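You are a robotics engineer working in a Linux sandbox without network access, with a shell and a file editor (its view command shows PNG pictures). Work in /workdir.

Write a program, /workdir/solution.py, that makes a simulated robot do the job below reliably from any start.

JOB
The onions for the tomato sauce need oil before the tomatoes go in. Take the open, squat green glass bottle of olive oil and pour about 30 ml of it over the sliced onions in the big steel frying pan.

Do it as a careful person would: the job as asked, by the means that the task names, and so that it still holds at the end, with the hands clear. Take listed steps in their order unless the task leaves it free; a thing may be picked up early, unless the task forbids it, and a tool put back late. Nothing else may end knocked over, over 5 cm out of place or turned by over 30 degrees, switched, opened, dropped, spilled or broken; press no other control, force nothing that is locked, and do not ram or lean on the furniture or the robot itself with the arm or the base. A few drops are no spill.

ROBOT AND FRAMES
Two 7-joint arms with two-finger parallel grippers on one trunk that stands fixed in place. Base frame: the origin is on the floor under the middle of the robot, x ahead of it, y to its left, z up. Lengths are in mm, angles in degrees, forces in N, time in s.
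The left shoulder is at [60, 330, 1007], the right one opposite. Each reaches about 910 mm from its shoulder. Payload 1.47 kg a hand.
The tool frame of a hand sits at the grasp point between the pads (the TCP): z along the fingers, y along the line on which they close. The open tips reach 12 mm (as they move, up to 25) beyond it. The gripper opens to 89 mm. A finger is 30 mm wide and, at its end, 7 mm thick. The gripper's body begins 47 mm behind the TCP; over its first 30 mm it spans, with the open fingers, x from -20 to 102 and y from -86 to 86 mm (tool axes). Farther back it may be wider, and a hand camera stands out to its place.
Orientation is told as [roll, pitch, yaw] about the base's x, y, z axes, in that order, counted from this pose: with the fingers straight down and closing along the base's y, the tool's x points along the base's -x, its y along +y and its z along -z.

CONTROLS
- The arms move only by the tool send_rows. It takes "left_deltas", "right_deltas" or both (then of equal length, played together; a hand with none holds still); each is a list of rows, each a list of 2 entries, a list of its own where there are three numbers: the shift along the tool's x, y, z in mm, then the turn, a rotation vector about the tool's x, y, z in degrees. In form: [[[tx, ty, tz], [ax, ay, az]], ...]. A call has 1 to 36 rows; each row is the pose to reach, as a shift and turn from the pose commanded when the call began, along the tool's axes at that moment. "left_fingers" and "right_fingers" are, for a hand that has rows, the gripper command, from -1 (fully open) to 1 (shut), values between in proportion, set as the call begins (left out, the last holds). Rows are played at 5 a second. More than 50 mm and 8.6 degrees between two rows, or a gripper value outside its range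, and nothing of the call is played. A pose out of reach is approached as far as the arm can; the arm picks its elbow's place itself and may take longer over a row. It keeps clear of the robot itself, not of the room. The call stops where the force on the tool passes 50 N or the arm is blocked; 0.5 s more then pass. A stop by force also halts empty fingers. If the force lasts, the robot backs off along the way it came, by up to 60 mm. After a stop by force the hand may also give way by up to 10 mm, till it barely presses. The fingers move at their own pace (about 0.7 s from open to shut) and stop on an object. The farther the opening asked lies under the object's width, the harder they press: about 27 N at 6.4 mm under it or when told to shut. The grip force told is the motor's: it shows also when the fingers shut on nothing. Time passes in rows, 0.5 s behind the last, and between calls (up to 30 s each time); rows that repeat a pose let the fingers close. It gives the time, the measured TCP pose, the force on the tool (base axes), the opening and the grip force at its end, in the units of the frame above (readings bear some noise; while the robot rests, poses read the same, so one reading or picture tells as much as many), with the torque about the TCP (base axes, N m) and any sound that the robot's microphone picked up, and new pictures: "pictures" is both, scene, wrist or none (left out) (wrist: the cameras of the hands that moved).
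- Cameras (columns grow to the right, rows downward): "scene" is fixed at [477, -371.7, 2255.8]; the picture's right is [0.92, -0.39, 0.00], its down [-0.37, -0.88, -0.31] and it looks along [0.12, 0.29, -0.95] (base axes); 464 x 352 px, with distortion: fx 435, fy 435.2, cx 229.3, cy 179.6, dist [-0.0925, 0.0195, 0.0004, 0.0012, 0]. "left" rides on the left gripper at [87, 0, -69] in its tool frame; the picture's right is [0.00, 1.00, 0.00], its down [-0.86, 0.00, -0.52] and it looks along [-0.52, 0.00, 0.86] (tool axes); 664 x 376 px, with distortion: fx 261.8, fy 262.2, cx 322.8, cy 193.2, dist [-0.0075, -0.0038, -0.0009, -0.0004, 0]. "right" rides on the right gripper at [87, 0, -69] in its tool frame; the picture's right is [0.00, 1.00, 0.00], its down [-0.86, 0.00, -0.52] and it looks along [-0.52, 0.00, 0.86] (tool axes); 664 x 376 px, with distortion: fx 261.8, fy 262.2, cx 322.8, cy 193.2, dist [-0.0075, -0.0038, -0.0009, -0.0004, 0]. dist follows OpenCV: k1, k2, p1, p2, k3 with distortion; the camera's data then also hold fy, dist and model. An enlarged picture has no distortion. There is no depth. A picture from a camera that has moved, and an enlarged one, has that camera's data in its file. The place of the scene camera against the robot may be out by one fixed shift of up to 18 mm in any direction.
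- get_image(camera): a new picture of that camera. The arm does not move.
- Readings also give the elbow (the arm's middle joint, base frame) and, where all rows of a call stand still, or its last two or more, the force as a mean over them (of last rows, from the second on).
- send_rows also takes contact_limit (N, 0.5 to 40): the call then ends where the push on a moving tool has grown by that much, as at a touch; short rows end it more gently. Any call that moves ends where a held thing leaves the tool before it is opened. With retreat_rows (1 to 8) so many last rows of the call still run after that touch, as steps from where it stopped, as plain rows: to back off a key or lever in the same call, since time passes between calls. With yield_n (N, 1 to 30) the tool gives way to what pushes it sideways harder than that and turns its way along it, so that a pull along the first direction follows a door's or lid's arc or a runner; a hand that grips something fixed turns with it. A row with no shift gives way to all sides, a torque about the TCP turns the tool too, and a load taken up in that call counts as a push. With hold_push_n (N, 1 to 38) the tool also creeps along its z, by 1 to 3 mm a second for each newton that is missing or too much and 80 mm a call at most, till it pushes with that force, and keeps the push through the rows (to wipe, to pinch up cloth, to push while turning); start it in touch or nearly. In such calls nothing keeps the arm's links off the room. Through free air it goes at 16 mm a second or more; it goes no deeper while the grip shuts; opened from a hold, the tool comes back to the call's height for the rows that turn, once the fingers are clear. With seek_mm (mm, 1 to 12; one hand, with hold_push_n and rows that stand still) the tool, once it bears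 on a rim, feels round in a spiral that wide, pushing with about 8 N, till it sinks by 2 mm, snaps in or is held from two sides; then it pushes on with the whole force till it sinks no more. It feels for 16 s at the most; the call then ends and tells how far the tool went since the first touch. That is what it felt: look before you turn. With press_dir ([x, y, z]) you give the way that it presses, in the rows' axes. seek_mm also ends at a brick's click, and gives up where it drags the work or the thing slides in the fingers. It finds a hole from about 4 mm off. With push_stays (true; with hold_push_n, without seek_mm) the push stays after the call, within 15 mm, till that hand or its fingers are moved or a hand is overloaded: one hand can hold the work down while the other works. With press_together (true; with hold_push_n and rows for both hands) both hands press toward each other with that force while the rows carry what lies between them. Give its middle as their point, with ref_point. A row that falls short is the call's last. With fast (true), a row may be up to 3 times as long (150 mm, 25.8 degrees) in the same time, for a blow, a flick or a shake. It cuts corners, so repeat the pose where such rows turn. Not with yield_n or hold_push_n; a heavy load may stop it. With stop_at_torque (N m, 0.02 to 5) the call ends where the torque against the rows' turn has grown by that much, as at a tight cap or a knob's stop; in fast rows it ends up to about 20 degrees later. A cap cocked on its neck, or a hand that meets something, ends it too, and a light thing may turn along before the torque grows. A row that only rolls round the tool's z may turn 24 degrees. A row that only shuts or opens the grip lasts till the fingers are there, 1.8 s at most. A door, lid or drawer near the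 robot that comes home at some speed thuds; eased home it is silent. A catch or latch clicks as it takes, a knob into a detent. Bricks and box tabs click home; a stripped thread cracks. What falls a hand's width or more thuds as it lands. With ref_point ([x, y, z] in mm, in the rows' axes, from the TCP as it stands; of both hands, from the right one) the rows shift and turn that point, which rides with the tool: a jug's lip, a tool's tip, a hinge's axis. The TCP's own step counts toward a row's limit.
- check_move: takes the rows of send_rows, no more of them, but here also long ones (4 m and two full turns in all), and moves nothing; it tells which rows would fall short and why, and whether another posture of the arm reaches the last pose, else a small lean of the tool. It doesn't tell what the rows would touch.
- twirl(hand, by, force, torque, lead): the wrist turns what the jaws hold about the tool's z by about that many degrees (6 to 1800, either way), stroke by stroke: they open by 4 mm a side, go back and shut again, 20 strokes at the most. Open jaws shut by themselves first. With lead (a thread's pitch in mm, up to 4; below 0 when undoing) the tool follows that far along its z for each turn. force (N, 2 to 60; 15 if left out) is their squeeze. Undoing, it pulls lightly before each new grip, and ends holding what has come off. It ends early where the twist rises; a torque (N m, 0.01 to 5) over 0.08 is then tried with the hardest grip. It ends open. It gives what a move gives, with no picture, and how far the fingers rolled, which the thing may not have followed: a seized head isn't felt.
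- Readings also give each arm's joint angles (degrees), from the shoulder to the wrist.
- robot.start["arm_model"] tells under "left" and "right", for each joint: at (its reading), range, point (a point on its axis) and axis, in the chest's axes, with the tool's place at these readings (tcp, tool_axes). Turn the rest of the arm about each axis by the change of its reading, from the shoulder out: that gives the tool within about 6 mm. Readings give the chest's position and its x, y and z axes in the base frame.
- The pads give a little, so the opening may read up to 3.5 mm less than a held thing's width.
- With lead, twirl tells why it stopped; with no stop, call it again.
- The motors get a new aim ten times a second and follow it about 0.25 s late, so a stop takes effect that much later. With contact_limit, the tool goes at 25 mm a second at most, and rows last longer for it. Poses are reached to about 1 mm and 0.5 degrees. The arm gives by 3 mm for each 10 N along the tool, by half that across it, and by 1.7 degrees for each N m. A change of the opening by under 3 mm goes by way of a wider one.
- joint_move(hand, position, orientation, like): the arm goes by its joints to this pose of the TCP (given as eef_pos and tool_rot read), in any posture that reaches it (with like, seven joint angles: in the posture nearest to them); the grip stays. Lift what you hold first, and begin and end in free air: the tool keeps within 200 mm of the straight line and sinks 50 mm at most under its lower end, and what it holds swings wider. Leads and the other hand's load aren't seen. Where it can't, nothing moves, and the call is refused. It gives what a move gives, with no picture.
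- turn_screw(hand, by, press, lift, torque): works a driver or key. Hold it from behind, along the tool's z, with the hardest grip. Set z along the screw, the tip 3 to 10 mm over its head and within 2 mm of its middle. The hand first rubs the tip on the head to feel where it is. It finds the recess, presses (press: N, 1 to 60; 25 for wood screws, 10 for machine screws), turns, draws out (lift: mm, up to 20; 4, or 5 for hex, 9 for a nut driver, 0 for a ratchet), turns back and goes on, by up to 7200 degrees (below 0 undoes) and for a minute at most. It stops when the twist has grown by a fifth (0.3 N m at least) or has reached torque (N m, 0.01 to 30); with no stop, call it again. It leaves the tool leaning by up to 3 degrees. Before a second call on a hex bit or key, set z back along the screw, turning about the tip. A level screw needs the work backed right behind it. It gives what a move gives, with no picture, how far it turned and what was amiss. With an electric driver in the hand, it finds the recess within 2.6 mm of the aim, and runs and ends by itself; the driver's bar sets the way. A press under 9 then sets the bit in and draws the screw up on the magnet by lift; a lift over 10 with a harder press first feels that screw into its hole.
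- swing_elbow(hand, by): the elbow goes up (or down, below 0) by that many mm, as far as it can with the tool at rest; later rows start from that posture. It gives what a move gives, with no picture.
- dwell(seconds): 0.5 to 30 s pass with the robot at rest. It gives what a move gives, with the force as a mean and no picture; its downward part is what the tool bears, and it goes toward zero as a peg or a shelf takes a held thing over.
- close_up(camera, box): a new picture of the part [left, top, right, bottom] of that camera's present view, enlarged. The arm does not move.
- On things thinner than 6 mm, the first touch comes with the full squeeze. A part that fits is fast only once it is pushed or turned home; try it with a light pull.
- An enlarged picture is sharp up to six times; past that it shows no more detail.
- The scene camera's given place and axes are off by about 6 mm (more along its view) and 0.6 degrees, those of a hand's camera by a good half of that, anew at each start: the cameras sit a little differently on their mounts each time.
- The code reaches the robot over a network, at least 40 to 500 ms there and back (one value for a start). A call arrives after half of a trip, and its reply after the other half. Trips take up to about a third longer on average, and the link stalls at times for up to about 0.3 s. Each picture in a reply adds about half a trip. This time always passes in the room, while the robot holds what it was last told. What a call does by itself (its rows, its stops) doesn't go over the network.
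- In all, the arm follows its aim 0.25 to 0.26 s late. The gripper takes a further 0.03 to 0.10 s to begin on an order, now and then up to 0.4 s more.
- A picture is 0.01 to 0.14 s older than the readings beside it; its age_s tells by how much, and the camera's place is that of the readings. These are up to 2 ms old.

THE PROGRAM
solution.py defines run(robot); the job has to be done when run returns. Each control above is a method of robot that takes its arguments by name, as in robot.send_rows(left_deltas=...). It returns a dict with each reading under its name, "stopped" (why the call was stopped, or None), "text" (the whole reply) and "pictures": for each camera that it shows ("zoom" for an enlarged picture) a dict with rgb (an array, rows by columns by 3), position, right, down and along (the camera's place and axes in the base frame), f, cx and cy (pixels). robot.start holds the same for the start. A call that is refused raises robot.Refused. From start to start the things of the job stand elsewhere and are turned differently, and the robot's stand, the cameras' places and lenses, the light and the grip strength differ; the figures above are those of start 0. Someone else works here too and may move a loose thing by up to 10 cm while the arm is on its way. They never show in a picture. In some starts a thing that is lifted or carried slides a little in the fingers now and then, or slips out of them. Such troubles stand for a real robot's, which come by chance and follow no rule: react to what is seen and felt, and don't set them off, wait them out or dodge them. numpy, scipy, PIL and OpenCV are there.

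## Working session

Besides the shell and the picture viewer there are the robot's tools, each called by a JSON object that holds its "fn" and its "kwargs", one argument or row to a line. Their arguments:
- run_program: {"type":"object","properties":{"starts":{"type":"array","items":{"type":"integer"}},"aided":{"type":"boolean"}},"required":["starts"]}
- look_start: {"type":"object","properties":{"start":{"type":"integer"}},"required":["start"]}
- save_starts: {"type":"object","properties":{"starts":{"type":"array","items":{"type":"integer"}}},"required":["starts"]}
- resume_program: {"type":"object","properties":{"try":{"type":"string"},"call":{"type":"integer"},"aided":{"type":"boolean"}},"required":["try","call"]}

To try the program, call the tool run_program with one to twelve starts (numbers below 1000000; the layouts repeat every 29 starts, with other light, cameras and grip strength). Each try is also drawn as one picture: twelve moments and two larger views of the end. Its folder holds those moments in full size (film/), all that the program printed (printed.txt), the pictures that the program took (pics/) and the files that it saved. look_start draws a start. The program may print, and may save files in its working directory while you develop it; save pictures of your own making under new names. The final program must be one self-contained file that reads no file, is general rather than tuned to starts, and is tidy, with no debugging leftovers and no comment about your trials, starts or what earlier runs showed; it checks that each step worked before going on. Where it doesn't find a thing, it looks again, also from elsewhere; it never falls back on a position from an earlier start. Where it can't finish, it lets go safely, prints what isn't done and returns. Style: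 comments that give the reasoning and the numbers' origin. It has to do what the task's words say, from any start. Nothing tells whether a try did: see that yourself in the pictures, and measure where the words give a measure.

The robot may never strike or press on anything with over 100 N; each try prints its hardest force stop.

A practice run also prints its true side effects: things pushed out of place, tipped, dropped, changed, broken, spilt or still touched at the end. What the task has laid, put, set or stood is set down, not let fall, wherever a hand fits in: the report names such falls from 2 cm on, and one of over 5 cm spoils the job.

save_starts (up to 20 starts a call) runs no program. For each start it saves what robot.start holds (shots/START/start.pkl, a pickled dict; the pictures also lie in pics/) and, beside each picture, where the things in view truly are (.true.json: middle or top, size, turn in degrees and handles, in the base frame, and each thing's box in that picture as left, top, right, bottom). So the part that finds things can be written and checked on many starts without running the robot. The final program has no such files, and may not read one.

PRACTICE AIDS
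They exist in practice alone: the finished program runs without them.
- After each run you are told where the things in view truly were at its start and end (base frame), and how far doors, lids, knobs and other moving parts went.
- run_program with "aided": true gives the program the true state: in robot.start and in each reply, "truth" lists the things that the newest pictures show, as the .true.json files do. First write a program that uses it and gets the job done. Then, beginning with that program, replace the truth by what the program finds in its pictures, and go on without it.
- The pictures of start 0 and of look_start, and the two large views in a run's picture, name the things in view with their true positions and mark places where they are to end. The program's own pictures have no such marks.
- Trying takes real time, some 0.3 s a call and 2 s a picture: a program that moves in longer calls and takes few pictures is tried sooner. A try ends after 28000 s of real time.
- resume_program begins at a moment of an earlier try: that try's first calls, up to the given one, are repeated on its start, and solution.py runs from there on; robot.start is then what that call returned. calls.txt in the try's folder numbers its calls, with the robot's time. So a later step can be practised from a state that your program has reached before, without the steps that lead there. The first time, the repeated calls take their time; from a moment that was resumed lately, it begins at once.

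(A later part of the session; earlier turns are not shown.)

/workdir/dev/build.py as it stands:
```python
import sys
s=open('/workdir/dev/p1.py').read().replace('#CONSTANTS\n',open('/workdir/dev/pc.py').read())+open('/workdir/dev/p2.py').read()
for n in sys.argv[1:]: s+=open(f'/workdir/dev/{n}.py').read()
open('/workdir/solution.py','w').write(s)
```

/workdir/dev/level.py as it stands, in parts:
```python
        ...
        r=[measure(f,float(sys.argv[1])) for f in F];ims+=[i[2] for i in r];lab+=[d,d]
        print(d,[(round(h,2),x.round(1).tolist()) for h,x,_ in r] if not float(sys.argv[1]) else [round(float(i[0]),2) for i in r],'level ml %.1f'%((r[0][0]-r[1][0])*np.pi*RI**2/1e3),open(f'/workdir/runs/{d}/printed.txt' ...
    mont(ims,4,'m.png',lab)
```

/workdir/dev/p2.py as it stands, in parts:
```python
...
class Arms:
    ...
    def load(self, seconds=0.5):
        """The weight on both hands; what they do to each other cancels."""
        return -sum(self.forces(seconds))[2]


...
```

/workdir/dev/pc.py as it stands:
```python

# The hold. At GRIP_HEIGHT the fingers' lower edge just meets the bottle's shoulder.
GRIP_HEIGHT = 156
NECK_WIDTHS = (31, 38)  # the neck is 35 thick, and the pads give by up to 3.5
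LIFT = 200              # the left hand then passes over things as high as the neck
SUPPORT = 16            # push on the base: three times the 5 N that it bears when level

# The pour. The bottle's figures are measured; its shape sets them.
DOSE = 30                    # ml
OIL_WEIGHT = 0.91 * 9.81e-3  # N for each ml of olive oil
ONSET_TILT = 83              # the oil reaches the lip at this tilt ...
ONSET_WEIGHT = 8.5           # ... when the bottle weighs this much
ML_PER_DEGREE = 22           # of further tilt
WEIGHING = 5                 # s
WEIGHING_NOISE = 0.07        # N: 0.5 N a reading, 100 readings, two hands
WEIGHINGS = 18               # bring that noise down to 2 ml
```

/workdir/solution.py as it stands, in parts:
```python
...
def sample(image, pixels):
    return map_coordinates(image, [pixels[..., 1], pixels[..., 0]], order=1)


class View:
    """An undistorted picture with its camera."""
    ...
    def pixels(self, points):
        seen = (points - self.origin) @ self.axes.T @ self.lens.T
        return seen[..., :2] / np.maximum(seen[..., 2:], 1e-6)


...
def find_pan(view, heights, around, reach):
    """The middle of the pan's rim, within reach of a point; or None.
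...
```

View /workdir/dev/m.png

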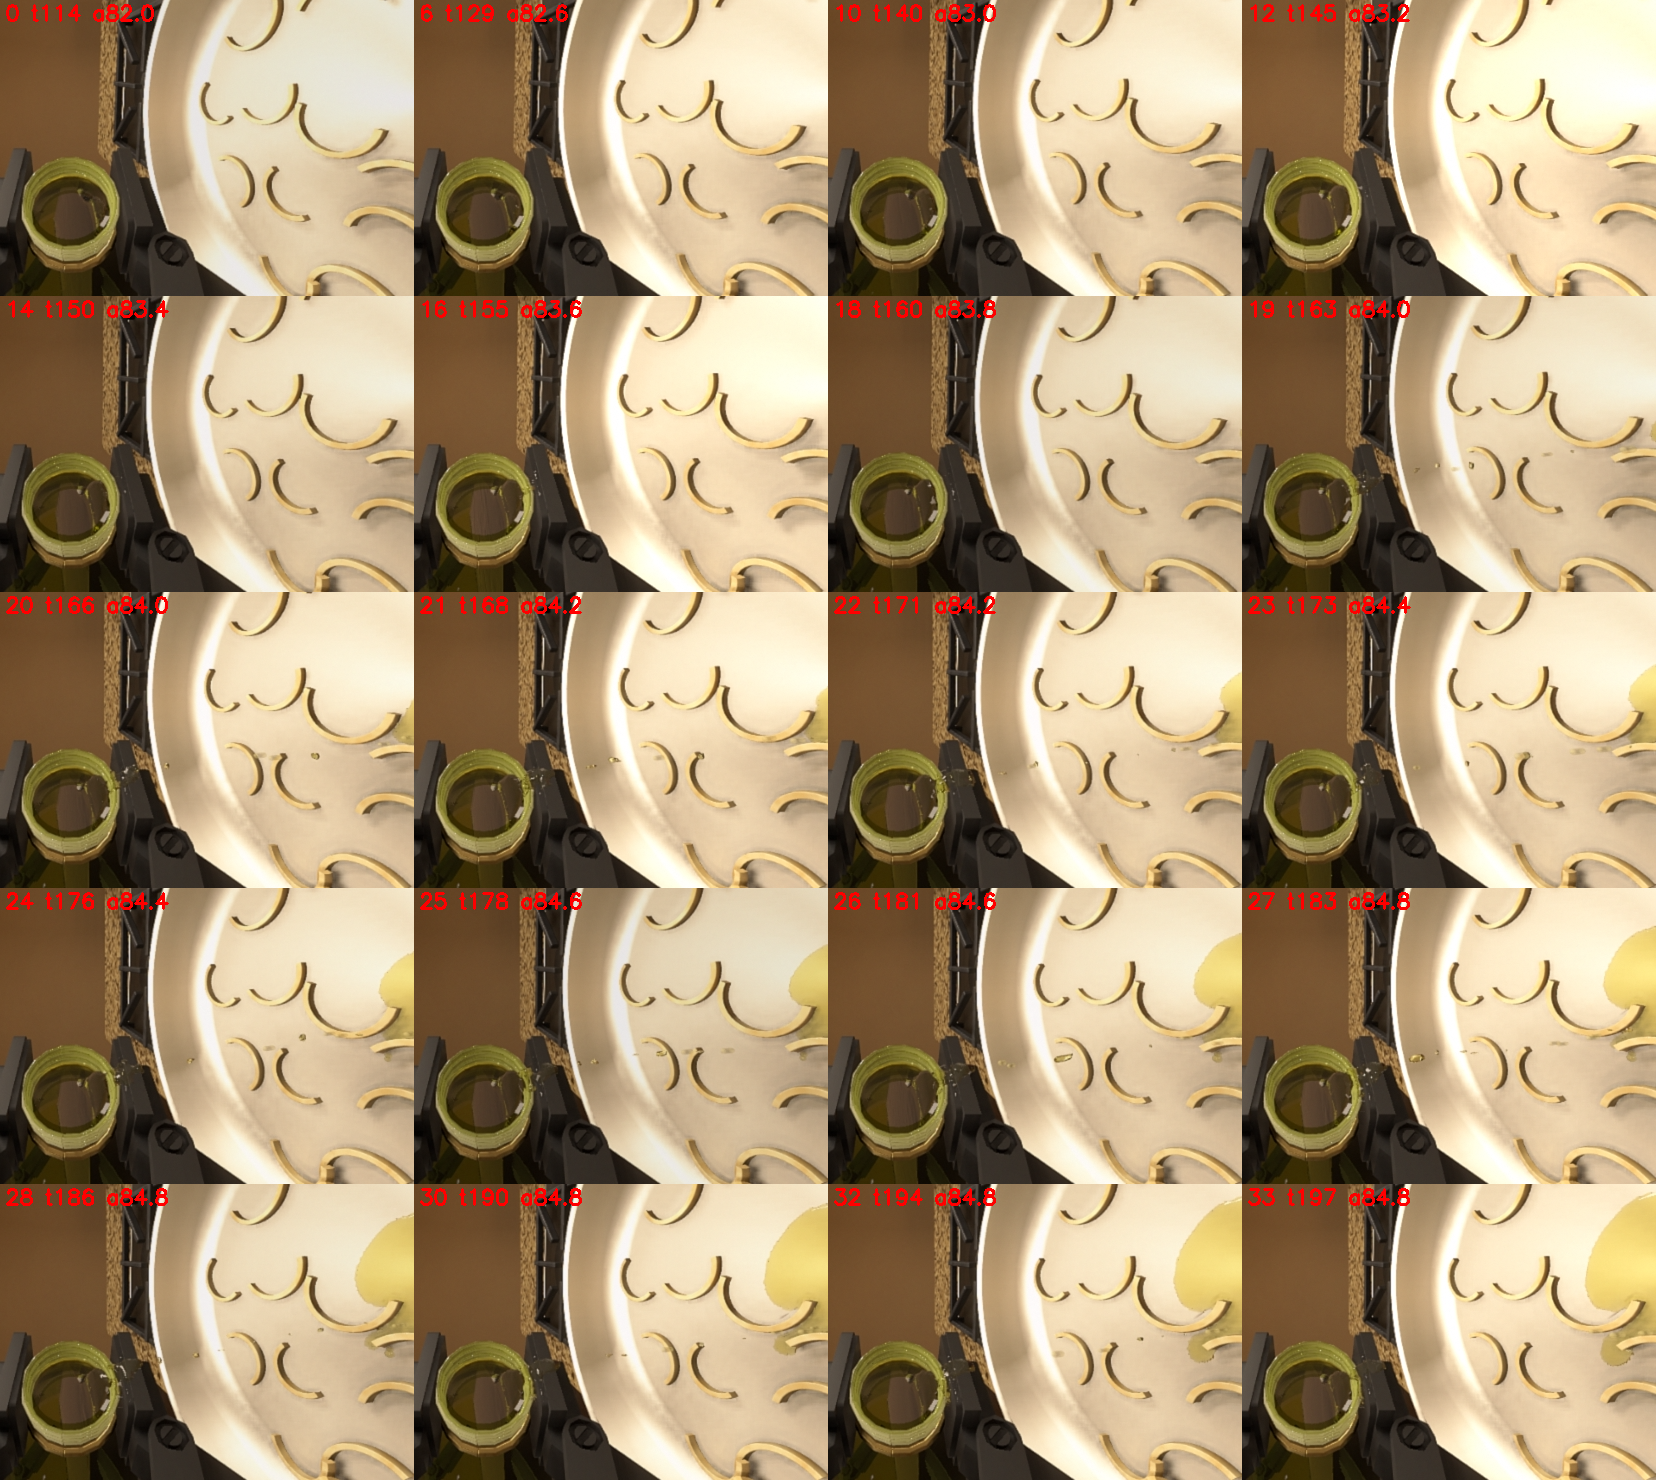

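```bash
cd /workdir; cat dev/dbg.py; cat dev/steps.py; tail -5 runs/014_start5/calls.txt | cut -c1-300; python dev/steps.py runs/013_start* | cut -c1-220 | tail -150
```

```text
# ---- debugging wrapper (development only)
_run = run
class _Spy:
    def __init__(s, robot):
        s.r = robot; s.start = robot.start; s.Refused = robot.Refused; s.n = 0; s.f = open('log.txt', 'w')
    def __getattr__(s, name):
        def call(**k):
            import sys
            fr = sys._getframe(1); st = []
            while fr and fr.f_code.co_name != 'run':
                st.append(fr.f_code.co_name); fr = fr.f_back
            job = fr.f_locals.get('job')
            try: L = getattr(s.r, name)(**k)
            except s.Refused as e:
                print('REFUSED', name, e, file=s.f, flush=True); raise
            s.n += 1
            o = f"{s.n} {'/'.join(x[:7] for x in st[::-1] if x not in ('play','try_move'))[-34:]} t{L.get('time')}"
            if name != 'get_image':
                r1 = lambda v: ','.join(f'{x:.1f}' for x in v)
                r0 = lambda v: ','.join(f'{x:.0f}' for x in v)
                o += f" w{L['right_width']}"
                for h in HANDS:
                    o += f" {h[0].upper()}[{r1(L[h+'_eef_pos'])}] F[{r1(L.get(h+'_mean force', L[h+'_contact_force']))}] T{np.linalg.norm(L[h+'_torque']):.2f}"
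                    if name == 'dwell': o += f" e[{r0(L[h+'_eef_pos']-job.arms.pose[h][:3,3])}]"
                if name == 'dwell': o += f" W{-L['right_mean force'][2]-L['left_mean force'][2]:.2f} ml{job.poured:.1f}"
                o += f" cmd{job.tilt:.1f}"
                b = [t for t in L.get('truth', []) if 'oil bottle' in t['name']]
                if b:
                    P = measured_pose(L, 'right') @ np.linalg.inv(NECK_HOLD)
                    o += f" tilt{b[0]['tilt']} rel[{r1((np.linalg.inv(P) @ np.r_[b[0]['centre'], 1])[:3])}]"
                o += f" | qr[{r0(L['right_joint angles'])}] ql[{r0(L['left_joint angles'])}] g{L['right_grasp_force']}"
                if L['stopped']: o += '\n   STOP ' + L['stopped']
                for key in L:
                    if 'sound' in key: o += f'\n   {key}: {L[key]}'
            print(o, file=s.f, flush=True)
            return L
        return call
_bring, _back = Job.bring_to_pan, Job.tilt_to
def _b(job):
    _bring(job); job.robot.dwell(seconds=3); job.robot.get_image(camera='left')
    print(file=job.robot.f, *('pan', job.pan.round(), job.onions.round(), 'home', job.home[:3, 3].round(1)))
def _t(job, tilt):
    if tilt == 0:
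        job.robot.get_image(camera='right'); job.robot.get_image(camera='scene')
    _back(job, tilt)
    if tilt == 0:
        job.robot.dwell(seconds=4); job.robot.get_image(camera='left')
Job.bring_to_pan, Job.tilt_to = _b, _t
def run(robot): _run(_Spy(robot))
import re,sys,numpy as np
A=[]
for d in sys.argv[1:]:
    G=[]
    for l in open(f'/workdir/runs/{d}/log.txt'):
        if 'pour' in l and '/forces' in l and 'tighten' not in l and 'cmd0.0' not in l:
            c=float(re.search(r'cmd([\d.]+)',l)[1])
            if not G or G[-1][0]!=c:G.append((c,[],(re.search(r'tilt\d+ rel\S*',l) or [''])[0]))
            G[-1][1].append(float(re.search(r' W([-\d.]+)',l)[1]))
    w0=np.mean(G[0][1])
    print(d,round(w0,3),round(np.std(G[0][1],ddof=1),3),G[-1][2])
    for c,v,t in G[-4:]:
        v=(w0-np.array(v))/.00893;print('   ',c,v.round().astype(int).tolist(),round(v.mean()))
    A.append(v)
print(np.mean(A,0).round())
207 544.6 s get_image
208 575.8 s dwell
209 606.7 s dwell
210 607.1 s get_image
211 607.7 s get_imageTraceback (most recent call last):
  File "/workdir/dev/steps.py", line 5, in <module>
    for l in open(f'/workdir/runs/{d}/log.txt'):
             ~~~~^^^^^^^^^^^^^^^^^^^^^^^^^^^^^^
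FileNotFoundError: [Errno 2] No such file or directory: '/workdir/runs/runs/013_start0/log.txt'
```

```bash
cd /workdir/runs/014_start5; python -c "
import pickle,numpy as np
rec=pickle.load(open('rec.pkl','rb'))
for i,(t,a,p,ar) in enumerate(rec):
    if i%2==0 and (i<30 or i in (40,42,52,54,56,66,68,78)): print(i,round(t,1),round(a,1),np.round(p['position'],1),np.round(np.degrees(np.arcsin(-p['right'][2])),2))
"
```

```text
0 113.8 82 [ 647.4   75.9 1209.5] 78.61
2 119.0 82.2 [ 647.5   75.7 1209.4] 78.58
4 124.2 82.4 [ 646.9   75.7 1209.6] 78.72
6 129.3 82.6 [ 647.4   76.4 1208.7] 78.87
8 134.5 82.8 [ 647.8   76.1 1208.7] 78.96
10 139.7 83.0 [ 646.7   75.8 1208.5] 79.05
12 144.9 83.2 [ 647.5   76.3 1207.3] 79.39
14 150.2 83.4 [ 647.2   76.3 1206.6] 79.45
16 155.3 83.6 [ 646.7   76.7 1206.7] 79.48
18 160.5 83.8 [ 647.8   76.2 1206.3] 79.58
20 165.6 84.0 [ 648.    77.  1205.9] 79.7
22 170.7 84.2 [ 647.3   76.9 1205.3] 79.8
24 175.9 84.4 [ 647.4   76.8 1205.4] 79.87
26 181.0 84.6 [ 647.1   75.8 1204.4] 80.13
28 186.3 84.8 [ 647.6   75.7 1203.7] 80.3
40 289.3 84.8 [ 647.6   75.9 1203.5] 80.26
42 293.9 85.1 [ 647.5   76.3 1203.6] 80.37
52 332.8 85.1 [ 647.4   75.9 1203.2] 80.4
54 397.8 85.4 [ 647.5   75.5 1203.1] 80.44
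56 401.7 85.4 [ 647.5   75.5 1203.1] 80.44
66 500.8 85.4 [ 647.5   75.6 1202.8] 80.72
68 505.5 85.7 [ 647.9   76.2 1202.6] 80.75
78 544.3 85.7 [ 648.    76.3 1202.7] 80.75
```

```bash
cd /workdir; cat > dev/steps2.py <<'E'
import re,sys,numpy as np
import matplotlib; matplotlib.use('Agg')
E
python -c "import matplotlib" ; cat > dev/steps2.py <<'E'
import re,sys,numpy as np
for d in sys.argv[2:]:
    G=[]
    for l in open(f'/workdir/runs/{d}/log.txt'):
        if 'pour' in l and '/forces' in l and 'tighten' not in l and 'cmd0.0' not in l:
            c=float(re.search(r'cmd([\d.]+)',l)[1])
            R=np.array(eval(re.search(r' R(\[.*?\])',l)[1]));L=np.array(eval(re.search(r' L(\[.*?\])',l)[1]))
            if not G or G[-1][0]!=c:G.append((c,[],[]))
            G[-1][1].append(float(re.search(r' W([-\d.]+)',l)[1]));G[-1][2].append(np.degrees((L[2]-R[2])/171))
    w0=np.mean(G[0][1])
    print(d,round(w0,3),round(np.mean(sum([g[1] for g in G[:-4]],[])),3))
    for c,v,t in G[-int(sys.argv[1]):]:
        v=(w0-np.array(v))/.00893;print('   ',c,f'meas {t[0]:.2f}..{t[-1]:.2f} n{len(v)} ml {v.mean():.0f}',v[:8].round().astype(int).tolist())
E
python dev/steps2.py 6 $(cd runs; ls -d 013_start*)
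```

```text
013_start0 8.448 8.468
    81.8 meas -5.56..-5.56 n3 ml -10 [-27, 11, -13]
    82.4 meas -4.89..-4.89 n1 ml -10 [-10]
    83.0 meas -4.36..-4.32 n2 ml -1 [8, -10]
    83.6 meas -3.62..-3.62 n1 ml 6 [6]
    84.2 meas -3.02..-3.02 n1 ml -6 [-6]
    84.8 meas -2.45..-2.48 n18 ml 30 [20, 37, 31, 24, 31, 22, 19, 33]
013_start2 8.474 8.478
    81.8 meas -5.43..-5.43 n1 ml -3 [-3]
    82.4 meas -4.82..-4.82 n2 ml -0 [8, -8]
    83.0 meas -4.26..-4.26 n1 ml -13 [-13]
    83.6 meas -3.62..-3.62 n1 ml -8 [-8]
    84.2 meas -3.02..-3.02 n1 ml 6 [6]
    84.8 meas -2.55..-2.51 n18 ml 37 [31, 42, 41, 27, 42, 28, 49, 28]
013_start3 8.448 8.45
    82.4 meas -5.13..-5.13 n1 ml -4 [-4]
    83.0 meas -4.52..-4.52 n1 ml 2 [2]
    83.6 meas -3.89..-3.89 n1 ml -9 [-9]
    84.2 meas -3.08..-3.08 n3 ml 15 [7, 26, 12]
    84.8 meas -2.71..-2.68 n18 ml 25 [14, 21, 23, 47, 38, 28, 26, 32]
    85.0 meas -2.45..-2.45 n18 ml 30 [20, 46, 14, 15, 36, 43, 33, 21]
013_start4 8.431 8.432
    81.8 meas -4.49..-4.49 n1 ml 6 [6]
    82.4 meas -4.05..-4.05 n1 ml -9 [-9]
    83.0 meas -3.35..-3.35 n1 ml -17 [-17]
    83.6 meas -2.88..-2.88 n1 ml 1 [1]
    84.2 meas -2.18..-2.18 n1 ml -6 [-6]
    84.8 meas -1.54..-1.34 n18 ml 30 [12, 24, 17, 33, 31, 45, 16, 45]
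013_start5 8.484 8.457
    82.4 meas -5.60..-5.60 n2 ml 4 [18, -10]
    83.0 meas -4.93..-4.93 n1 ml 4 [4]
    83.6 meas -4.42..-4.42 n2 ml 6 [11, 0]
    84.2 meas -3.72..-3.72 n1 ml -12 [-12]
    84.8 meas -3.15..-3.15 n1 ml 3 [3]
    85.4 meas -2.48..-2.48 n18 ml 40 [31, 9, 23, 43, 28, 41, 32, 50]
013_start6 8.487 8.487
    82.7 meas -4.89..-4.89 n1 ml -3 [-3]
    83.3 meas -4.59..-4.59 n1 ml -7 [-7]
    83.9 meas -3.69..-3.69 n1 ml 4 [4]
    84.5 meas -3.08..-3.05 n12 ml 23 [24, 15, 43, 34, 31, 21, 9, 23]
    84.7 meas -3.02..-3.02 n1 ml 3 [3]
    85.3 meas -2.21..-2.18 n18 ml 34 [40, 49, 25, 22, 28, 44, 36, 33]
013_start7 8.474 8.466
    81.2 meas -5.63..-5.63 n3 ml -7 [8, -28, -1]
    81.8 meas -4.99..-4.99 n1 ml 6 [6]
    82.4 meas -4.22..-4.22 n2 ml 12 [23, 2]
    83.0 meas -3.72..-3.72 n3 ml 13 [12, 18, 8]
    83.6 meas -3.25..-3.25 n1 ml -13 [-13]
    84.2 meas -2.68..-2.65 n18 ml 32 [30, 6, 32, 32, 26, 43, 28, 31]
013_start8 8.487 8.467
    81.2 meas -5.83..-5.83 n1 ml 6 [6]
    81.8 meas -5.43..-5.43 n2 ml 7 [21, -6]
    82.4 meas -4.62..-4.62 n1 ml 7 [7]
    83.0 meas -4.12..-4.15 n2 ml 12 [9, 15]
    83.6 meas -3.62..-3.62 n1 ml 7 [7]
    84.2 meas -2.88..-2.88 n18 ml 35 [19, 28, 30, 40, 44, 44, 51, 42]Traceback (most recent call last):
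  File "<string>", line 1, in <module>
    import matplotlib
ModuleNotFoundError: No module named 'matplotlib'
```

```bash
cd /workdir/dev; cat > sim.py <<'E'
import numpy as np
rng=np.random.default_rng(0)
class W:
    def __init__(s):
        s.k=rng.normal(27,4);s.on=rng.normal(83.5,.5);s.v=0;s.th=77;s.t=0;s.real=77
    def wait(s,T):
        eq=max(s.v,s.k*(s.real-s.on));tau=7;m=eq+(s.v-eq)*tau/T*(1-np.exp(-T/tau));s.v=eq+(s.v-eq)*np.exp(-T/tau);s.t+=T;return m
    def tilt(s,a):
        s.th=a;s.real=a+rng.normal(0,.08);s.t+=1;s.wait(2.5)
    def load(s,T):
        s.wait(.7);return -s.wait(T)+rng.normal(0,11.2*np.sqrt(5/T))
def A(w,step=.6,n0=18,n1=18,z=2.1,T=5,pool=False,stop=3,K=22,g=.8,start=77):
    w.tilt(start)
    rec=[(0,w.load(T)) for _ in range(n0)];p=0;sg=11.2*np.sqrt(5/T)
    while 30-p>stop:
        w.tilt(w.th+min(step,g*(30-p)/K))
        full=np.mean([l for a,l in rec if a<(w.th-2 if pool else 1)])
        L=[]
        for c in range(1,n1+1):
            L.append(w.load(T));p=full-np.mean(L);d=z*sg/np.sqrt(c)
            if -d<p<30-d:break
        rec+=[(w.th,l) for l in L]
def B(w,step=.3,n0=9,T=10,z=2,K=27,tol=4,start=77):
    w.tilt(start);sg=11.2*np.sqrt(5/T)
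    a=[w.th]*n0;l=[w.load(T) for _ in range(n0)]
    while True:
        A_=np.array(a);on=np.arange(a[0],a[-1]+.1,.02)
        out=K*np.maximum(A_-on[:,None],0)
        mis=(np.array(l)+out).var(1)*len(l)/sg**2
        p=out[mis.argmin(),-1];hi=out[mis<mis.min()+z*z,-1].max();lo=out[mis<mis.min()+z*z,-1].min()
        if lo>30-tol-2:break
        s=min(step,(30+tol-hi)/K)
        if s>.1:w.tilt(w.th+s)
        a.append(w.th);l.append(w.load(T))
        if w.t>1500:break
def ev(f,N=1500,**k):
    r=[]
    for _ in range(N):
        w=W();f(w,**k);r.append((w.v,w.t))
    r=np.array(r);e=r[:,0]-30
    print(f.__name__,k,f'mean {e.mean():.1f} sd {e.std():.1f} >6 {np.mean(abs(e)>6):.3f} >7.5 {np.mean(abs(e)>7.5):.3f} >10 {np.mean(abs(e)>10):.3f} t {r[:,1].mean():.0f} {np.percentile(r[:,1],98):.0f}')
if __name__=='__main__':
    ev(A)
    ev(A,step=.3,pool=True,z=3,K=27)
    for step in (.4,.3,.25):
        ev(A,step=step,pool=True,z=3,K=27,T=10,n0=12,n1=15)
        ev(A,step=step,pool=True,z=3,K=27,T=10,n0=18,n1=18)
    ev(A,step=.3,pool=True,z=3,K=27,T=10,n0=18,n1=18,start=79)
    ev(A,step=.3,pool=True,z=3,K=27,T=10,n0=24,n1=24,start=79)
    ev(A,step=.4,pool=True,z=3,K=27,T=15,n0=12,n1=12)
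    ev(A,step=.4,pool=True,z=3,K=27,T=15,n0=8,n1=16,stop=2.5)
    ev(B,N=400);ev(B,N=400,tol=5);ev(B,N=400,tol=3,n0=18)
E
python sim.py; ls /workdir/runs/013_start5/film
```

```text
A {} mean 5.6 sd 6.7 >6 0.447 >7.5 0.353 >10 0.230 t 377 516
A {'step': 0.3, 'pool': True, 'z': 3, 'K': 27} mean 0.6 sd 3.9 >6 0.111 >7.5 0.058 >10 0.019 t 664 870
A {'step': 0.4, 'pool': True, 'z': 3, 'K': 27, 'T': 10, 'n0': 12, 'n1': 15} mean 1.1 sd 3.7 >6 0.100 >7.5 0.060 >10 0.019 t 710 972
A {'step': 0.4, 'pool': True, 'z': 3, 'K': 27, 'T': 10, 'n0': 18, 'n1': 18} mean 1.1 sd 3.7 >6 0.119 >7.5 0.064 >10 0.019 t 812 1111
A {'step': 0.3, 'pool': True, 'z': 3, 'K': 27, 'T': 10, 'n0': 12, 'n1': 15} mean 0.6 sd 3.4 >6 0.083 >7.5 0.035 >10 0.009 t 834 1115
A {'step': 0.3, 'pool': True, 'z': 3, 'K': 27, 'T': 10, 'n0': 18, 'n1': 18} mean 0.6 sd 3.4 >6 0.082 >7.5 0.043 >10 0.015 t 949 1261
A {'step': 0.25, 'pool': True, 'z': 3, 'K': 27, 'T': 10, 'n0': 12, 'n1': 15} mean 0.4 sd 3.3 >6 0.072 >7.5 0.031 >10 0.003 t 936 1225
A {'step': 0.25, 'pool': True, 'z': 3, 'K': 27, 'T': 10, 'n0': 18, 'n1': 18} mean 0.4 sd 3.2 >6 0.062 >7.5 0.027 >10 0.006 t 1050 1393
A {'step': 0.3, 'pool': True, 'z': 3, 'K': 27, 'T': 10, 'n0': 18, 'n1': 18, 'start': 79} mean 0.6 sd 3.4 >6 0.083 >7.5 0.031 >10 0.007 t 833 1154
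A {'step': 0.3, 'pool': True, 'z': 3, 'K': 27, 'T': 10, 'n0': 24, 'n1': 24, 'start': 79} mean 0.6 sd 3.3 >6 0.075 >7.5 0.033 >10 0.007 t 973 1358
A {'step': 0.4, 'pool': True, 'z': 3, 'K': 27, 'T': 15, 'n0': 12, 'n1': 12} mean 1.2 sd 3.7 >6 0.108 >7.5 0.057 >10 0.020 t 865 1164
A {'step': 0.4, 'pool': True, 'z': 3, 'K': 27, 'T': 15, 'n0': 8, 'n1': 16, 'stop': 2.5} mean 1.3 sd 3.6 >6 0.105 >7.5 0.053 >10 0.019 t 903 1350
B {} mean 1.3 sd 3.8 >6 0.113 >7.5 0.062 >10 0.018 t 568 711
B {'tol': 5} mean 1.9 sd 4.3 >6 0.168 >7.5 0.113 >10 0.050 t 516 597
B {'tol': 3, 'n0': 18} mean 1.2 sd 3.4 >6 0.087 >7.5 0.043 >10 0.020 t 760 1147
00_0s.png
01_30s.png
02_55s.png
03_83s.png
04_108s.png
05_149s.png
06_196s.png
07_252s.png
08_317s.png
09_378s.png
10_473s.png
11_541s.png
```

```bash
cd /workdir/runs; ls 013_start5/pics | grep png; python - <<'E'
import glob,json,numpy as np,cv2,sys
from PIL import Image
print(Image.open('013_start5/film/11_541s.png').size, Image.open('013_start5/film.png').size)
print(open('014_start5/pics/157_scene.json').read()[:700])
ims=[]
fs=sorted(glob.glob('014_start5/pics/*scene.png'))+[sorted(glob.glob(d+'/pics/*scene.png'))[-1] for d in sorted(glob.glob('013_start*'))]
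for f in fs:
    im=np.array(Image.open(f).convert('RGB'));im=cv2.resize(im,(464,352));ims.append(im)
Image.fromarray(np.vstack([np.hstack(ims[k:k+4]) for k in range(0,12,4)])).save('/workdir/dev/m.png')
E
```

```text
000_left.png
000_right.png
000_scene.png
004_left.png
012_right.png
015_right.png
017_right.png
037_right.png
039_left.png
164_right.png
165_scene.png
175_left.png
192_right.png
(640, 400) (1280, 1000)
{"position": [825.1, -118.8, 2320.2], "right": [-0.1632, 0.9866, 0.0], "down": [0.9431, 0.1561, -0.2935], "along": [-0.2895, -0.0479, -0.956], "f": 254.3, "cx": 229.3, "cy": 179.6, "fy": 254.4, "dist": [-0.0925, 0.0195, 0.0004, 0.0012, 0], "model": "radial", "age_s": 0.048}
```

View /workdir/dev/m.png

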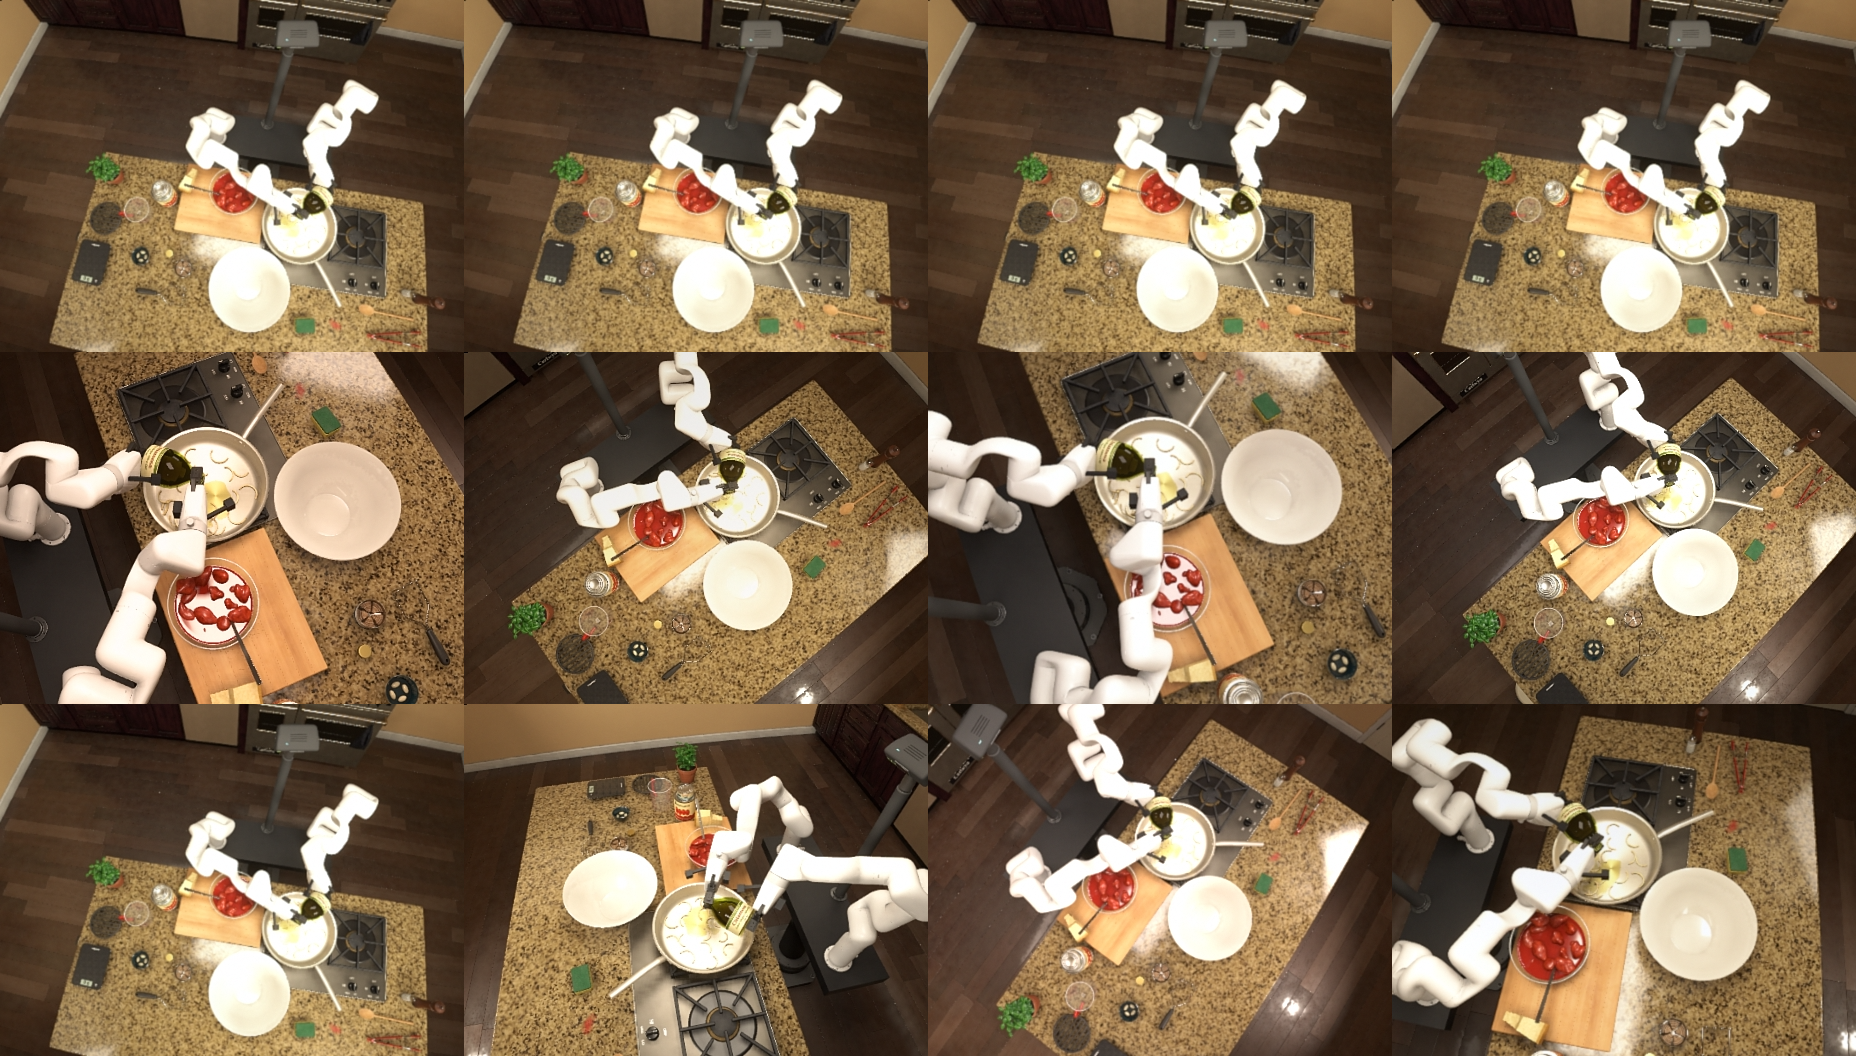

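View /workdir/runs/013_start5/film.png

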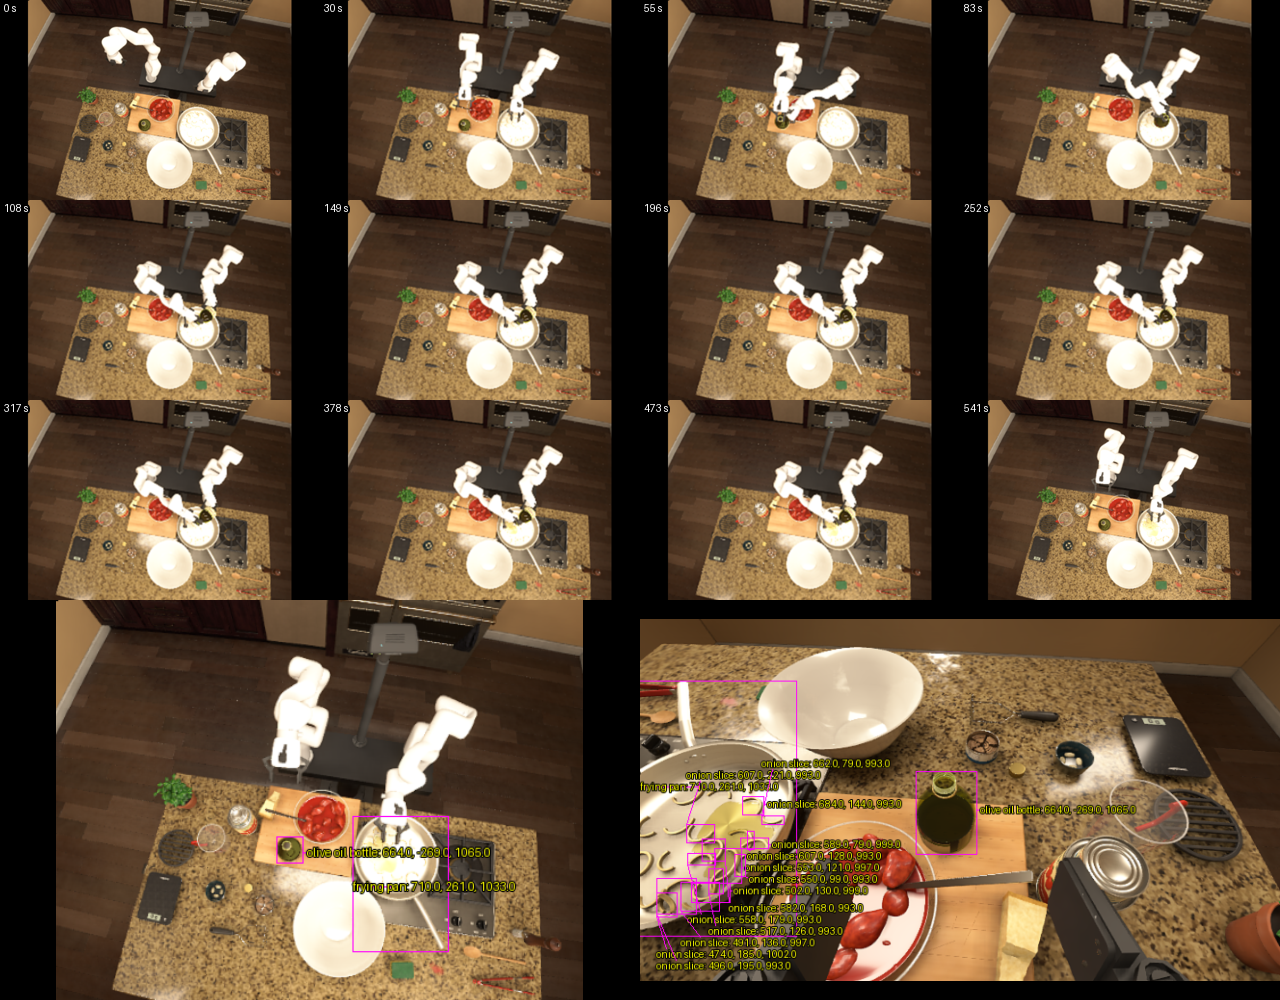

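```bash
cd /workdir/dev; python build.py; cat > pud.py <<'E'
import glob,json,numpy as np,cv2,sys,re
sys.path.insert(0,'/workdir')
from solution import *
from PIL import Image
def load(f):
    p=json.load(open(f[:-3]+'json'));p['rgb']=np.array(Image.open(f).convert('RGB'));return p
ims=[]
cam=sys.argv[1]
for d in sys.argv[2:]:
    v=View(load(sorted(glob.glob(d+'/pics/*left.png'))[1]))
    pan=find_pan(v,np.arange(1030,1090,10),v.origin+450*v.axes[2],450)
    v=View(load(sorted(glob.glob(d+f'/pics/*{cam}.png'))[-1]))
    t=np.arange(-200,200.)
    P=np.r_[pan[:2],991]+np.stack(np.meshgrid(t,t,[0]),-1)[:,:,0]
    px=v.pixels(P);im=np.dstack([sample(v.rgb[...,k],px) for k in range(3)])
    r,g,b=np.log(im+4).transpose(2,0,1)
    ins=np.hypot(*np.meshgrid(t,t))<150
    y=(g-b)+(g-r);y=y-np.median(y[ins]);y=cv2.medianBlur(y.astype(np.float32),5)
    top=np.percentile(y[ins],96)
    m=cv2.morphologyEx(((y>top*.45)&ins).astype(np.uint8),cv2.MORPH_OPEN,cv2.getStructuringElement(2,(13,13)))
    m=cv2.morphologyEx(m,cv2.MORPH_CLOSE,cv2.getStructuringElement(2,(17,17)))
    im=np.ascontiguousarray(im.clip(0,255).astype(np.uint8))
    cv2.drawContours(im,cv2.findContours(m,cv2.RETR_EXTERNAL,cv2.CHAIN_APPROX_NONE)[0],-1,(0,0,255),1)
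    ml=re.findall(r'about (\d+) ml',open(d+'/printed.txt').read())
    s=f"{d.split('_')[-1]} {m.sum()/100:.0f}cm2 {ml}";print(s)
    cv2.putText(im,s,(5,20),0,.7,(0,0,255),2);ims.append(im)
while len(ims)%4:ims.append(0*ims[0])
Image.fromarray(np.vstack([np.hstack(ims[k:k+4]) for k in range(0,len(ims),4)])).save('/workdir/dev/m.png')
E
python pud.py right ../runs/013_start*
```

```text
start0 138cm2 ['30']
start2 145cm2 ['37']
start3 115cm2 ['30']
start4 146cm2 ['30']
start5 162cm2 ['41']
start6 111cm2 ['34']
start7 121cm2 ['32']
start8 119cm2 ['33']
```

View /workdir/dev/m.png

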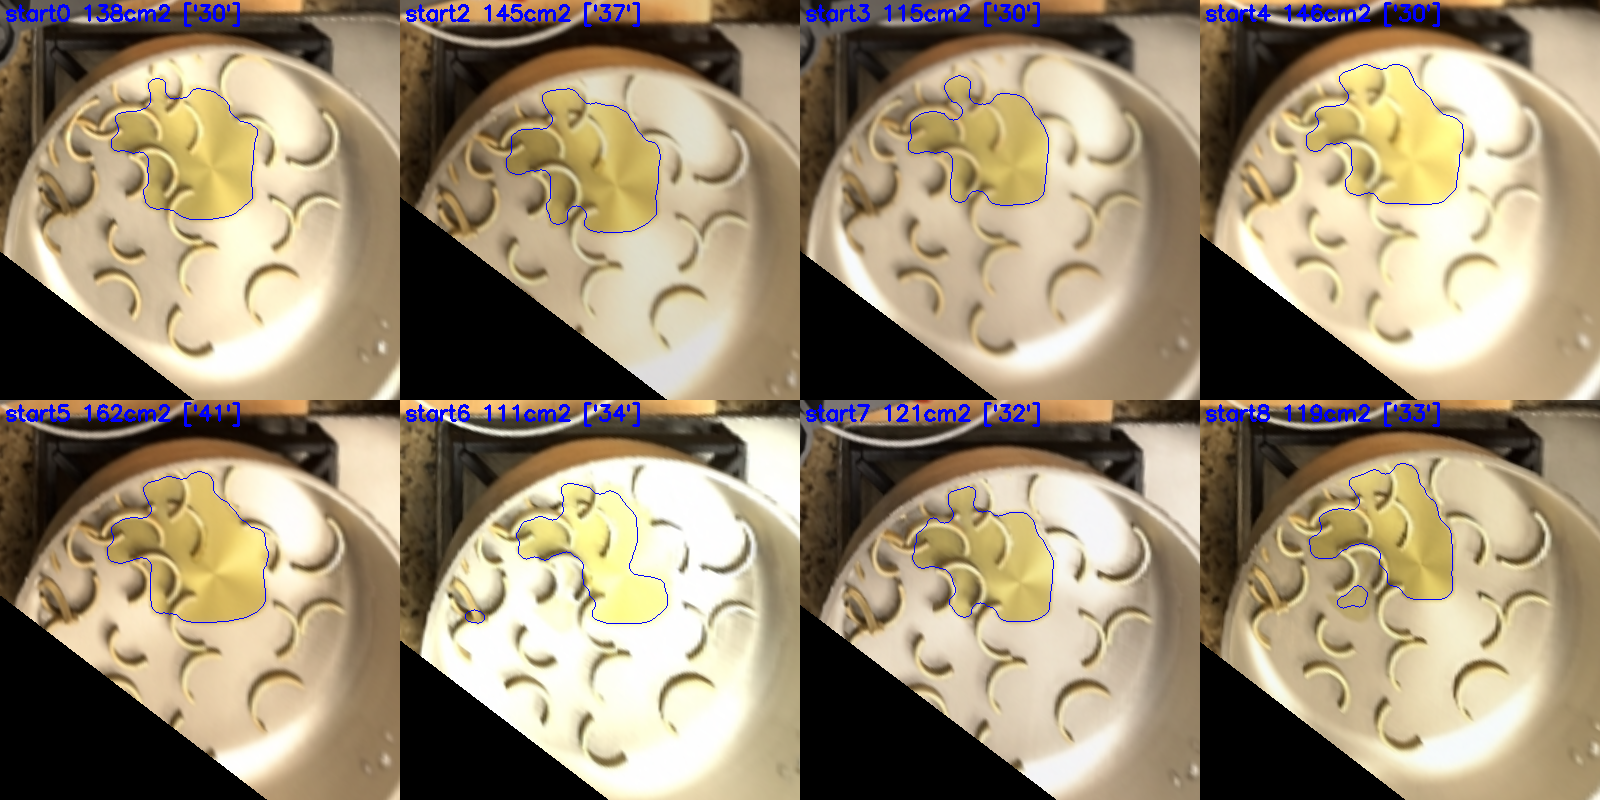

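```bash
cd /workdir/dev; cat > sim2.py <<'E'
from sim import *
def C(w,step=.3,n0=12,n1=18,z=3,T=10,stop=3,K=27,g=.8,start=77,ahead=4,zl=3,back=2):
    w.tilt(start)
    rec=[(0,w.load(T)) for _ in range(n0)];p=0;sg=11.2*np.sqrt(5/T)
    while 30-p>stop:
        w.tilt(w.th+min(step,g*(30-p)/K))
        full=np.mean([l for a,l in rec if a<w.th-back])
        L=[]
        for c in range(1,n1+1):
            L.append(w.load(T));p=full-np.mean(L);d=sg/np.sqrt(c)
            if -zl*d<p<30-ahead-z*d:break
        rec+=[(w.th,l) for l in L]
N=3000
for k in [dict(ahead=0),dict(ahead=4),dict(ahead=6,z=2.5),dict(ahead=8,z=2),dict(ahead=0,stop=4),dict(ahead=0,stop=4,g=.6),dict(ahead=0,stop=3,g=.5),dict(ahead=0,stop=2,g=.5),
          dict(ahead=0,g=.4,step=.4),dict(ahead=0,g=.4,step=.3),dict(ahead=0,g=.4,step=.3,stop=2),dict(ahead=0,g=.4,step=.3,stop=2,z=2.5),dict(ahead=0,g=.33,step=.4,stop=2,z=2),dict(ahead=0,g=.4,step=.3,stop=2,z=2,start=79),
          dict(ahead=0,g=.4,step=.3,stop=2,z=2,start=79,n0=18,n1=24),dict(ahead=0,g=.5,step=.3,stop=2,z=2.5,start=79,n0=18,n1=18),dict(ahead=0,g=9,step=.15,stop=2,z=2,start=79,n0=6,n1=18)]:
    ev(C,N=N,**k)
E
python sim2.py
```

```text
C {'ahead': 0} mean 0.6 sd 3.4 >6 0.083 >7.5 0.033 >10 0.008 t 877 1193
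C {'ahead': 4} mean 0.3 sd 3.1 >6 0.057 >7.5 0.022 >10 0.004 t 1034 1393
C {'ahead': 6, 'z': 2.5} mean 0.3 sd 3.2 >6 0.061 >7.5 0.023 >10 0.003 t 1012 1379
C {'ahead': 8, 'z': 2} mean 0.3 sd 3.2 >6 0.064 >7.5 0.020 >10 0.003 t 989 1354
C {'ahead': 0, 'stop': 4} mean 0.1 sd 3.7 >6 0.101 >7.5 0.045 >10 0.013 t 851 1147
C {'ahead': 0, 'stop': 4, 'g': 0.6} mean -0.4 sd 3.5 >6 0.080 >7.5 0.031 >10 0.005 t 863 1193
C {'ahead': 0, 'stop': 3, 'g': 0.5} mean -0.2 sd 3.1 >6 0.055 >7.5 0.021 >10 0.004 t 921 1332
C {'ahead': 0, 'stop': 2, 'g': 0.5} mean 0.4 sd 3.0 >6 0.056 >7.5 0.021 >10 0.005 t 976 1489
C {'ahead': 0, 'g': 0.4, 'step': 0.4} mean -0.5 sd 3.1 >6 0.057 >7.5 0.018 >10 0.005 t 851 1311
C {'ahead': 0, 'g': 0.4, 'step': 0.3} mean -0.7 sd 3.1 >6 0.051 >7.5 0.019 >10 0.004 t 970 1450
C {'ahead': 0, 'g': 0.4, 'step': 0.3, 'stop': 2} mean -0.1 sd 2.8 >6 0.028 >7.5 0.010 >10 0.002 t 1032 1624
C {'ahead': 0, 'g': 0.4, 'step': 0.3, 'stop': 2, 'z': 2.5} mean 0.5 sd 3.1 >6 0.058 >7.5 0.027 >10 0.008 t 919 1432
C {'ahead': 0, 'g': 0.33, 'step': 0.4, 'stop': 2, 'z': 2} mean 0.5 sd 3.3 >6 0.069 >7.5 0.030 >10 0.006 t 809 1307
C {'ahead': 0, 'g': 0.4, 'step': 0.3, 'stop': 2, 'z': 2, 'start': 79} mean 1.0 sd 3.6 >6 0.105 >7.5 0.054 >10 0.020 t 733 1165
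C {'ahead': 0, 'g': 0.4, 'step': 0.3, 'stop': 2, 'z': 2, 'start': 79, 'n0': 18, 'n1': 24} mean 1.0 sd 3.3 >6 0.078 >7.5 0.040 >10 0.011 t 884 1379
C {'ahead': 0, 'g': 0.5, 'step': 0.3, 'stop': 2, 'z': 2.5, 'start': 79, 'n0': 18, 'n1': 18} mean 0.7 sd 3.3 >6 0.076 >7.5 0.033 >10 0.007 t 844 1279
C {'ahead': 0, 'g': 9, 'step': 0.15, 'stop': 2, 'z': 2, 'start': 79, 'n0': 6, 'n1': 18} mean 0.9 sd 3.2 >6 0.073 >7.5 0.028 >10 0.007 t 950 1253
```

```bash
cd /workdir/dev; sed -i '/^N=3000/,$d' sim2.py; python - <<'E'
from sim2 import *
b=dict(ahead=0,g=1/3,step=10/27,stop=2,start=79)
for k in [dict(n0=18,n1=18),dict(n0=18,n1=18,back=70),dict(n0=24,n1=24,back=70),dict(n0=20,n1=20,back=70),dict(n0=30,n1=15,back=70),dict(n0=12,n1=12,T=15),dict(n0=18,n1=18,back=1.5),dict(n0=15,n1=15,back=1.5),dict(n0=18,n1=18,z=3.5,back=1.5),dict(n0=18,n1=18,back=1.5,g=.25,step=7.5/27)]:
    ev(C,N=3000,**{**b,**k})
E
```

```text
C {'ahead': 0, 'g': 0.3333333333333333, 'step': 0.37037037037037035, 'stop': 2, 'start': 79, 'n0': 18, 'n1': 18} mean -0.3 sd 2.9 >6 0.039 >7.5 0.014 >10 0.003 t 988 1650
C {'ahead': 0, 'g': 0.3333333333333333, 'step': 0.37037037037037035, 'stop': 2, 'start': 79, 'n0': 18, 'n1': 18, 'back': 70} mean -0.3 sd 3.0 >6 0.048 >7.5 0.017 >10 0.004 t 998 1650
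C {'ahead': 0, 'g': 0.3333333333333333, 'step': 0.37037037037037035, 'stop': 2, 'start': 79, 'n0': 24, 'n1': 24, 'back': 70} mean -0.2 sd 2.9 >6 0.040 >7.5 0.016 >10 0.004 t 1175 1971
C {'ahead': 0, 'g': 0.3333333333333333, 'step': 0.37037037037037035, 'stop': 2, 'start': 79, 'n0': 20, 'n1': 20, 'back': 70} mean -0.3 sd 3.0 >6 0.046 >7.5 0.014 >10 0.002 t 1048 1785
C {'ahead': 0, 'g': 0.3333333333333333, 'step': 0.37037037037037035, 'stop': 2, 'start': 79, 'n0': 30, 'n1': 15, 'back': 70} mean -0.4 sd 2.9 >6 0.044 >7.5 0.016 >10 0.003 t 1043 1614
C {'ahead': 0, 'g': 0.3333333333333333, 'step': 0.37037037037037035, 'stop': 2, 'start': 79, 'n0': 12, 'n1': 12, 'T': 15} mean -0.4 sd 2.7 >6 0.031 >7.5 0.010 >10 0.002 t 1042 1670
C {'ahead': 0, 'g': 0.3333333333333333, 'step': 0.37037037037037035, 'stop': 2, 'start': 79, 'n0': 18, 'n1': 18, 'back': 1.5} mean -0.3 sd 2.9 >6 0.037 >7.5 0.014 >10 0.004 t 978 1628
C {'ahead': 0, 'g': 0.3333333333333333, 'step': 0.37037037037037035, 'stop': 2, 'start': 79, 'n0': 15, 'n1': 15, 'back': 1.5} mean -0.4 sd 3.0 >6 0.045 >7.5 0.015 >10 0.004 t 884 1454
C {'ahead': 0, 'g': 0.3333333333333333, 'step': 0.37037037037037035, 'stop': 2, 'start': 79, 'n0': 18, 'n1': 18, 'z': 3.5, 'back': 1.5} mean -0.6 sd 2.7 >6 0.027 >7.5 0.007 >10 0.001 t 1101 1814
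C {'ahead': 0, 'g': 0.25, 'step': 0.2777777777777778, 'stop': 2, 'start': 79, 'n0': 18, 'n1': 18, 'back': 1.5} mean -0.9 sd 2.5 >6 0.023 >7.5 0.006 >10 0.000 t 1200 1974
```

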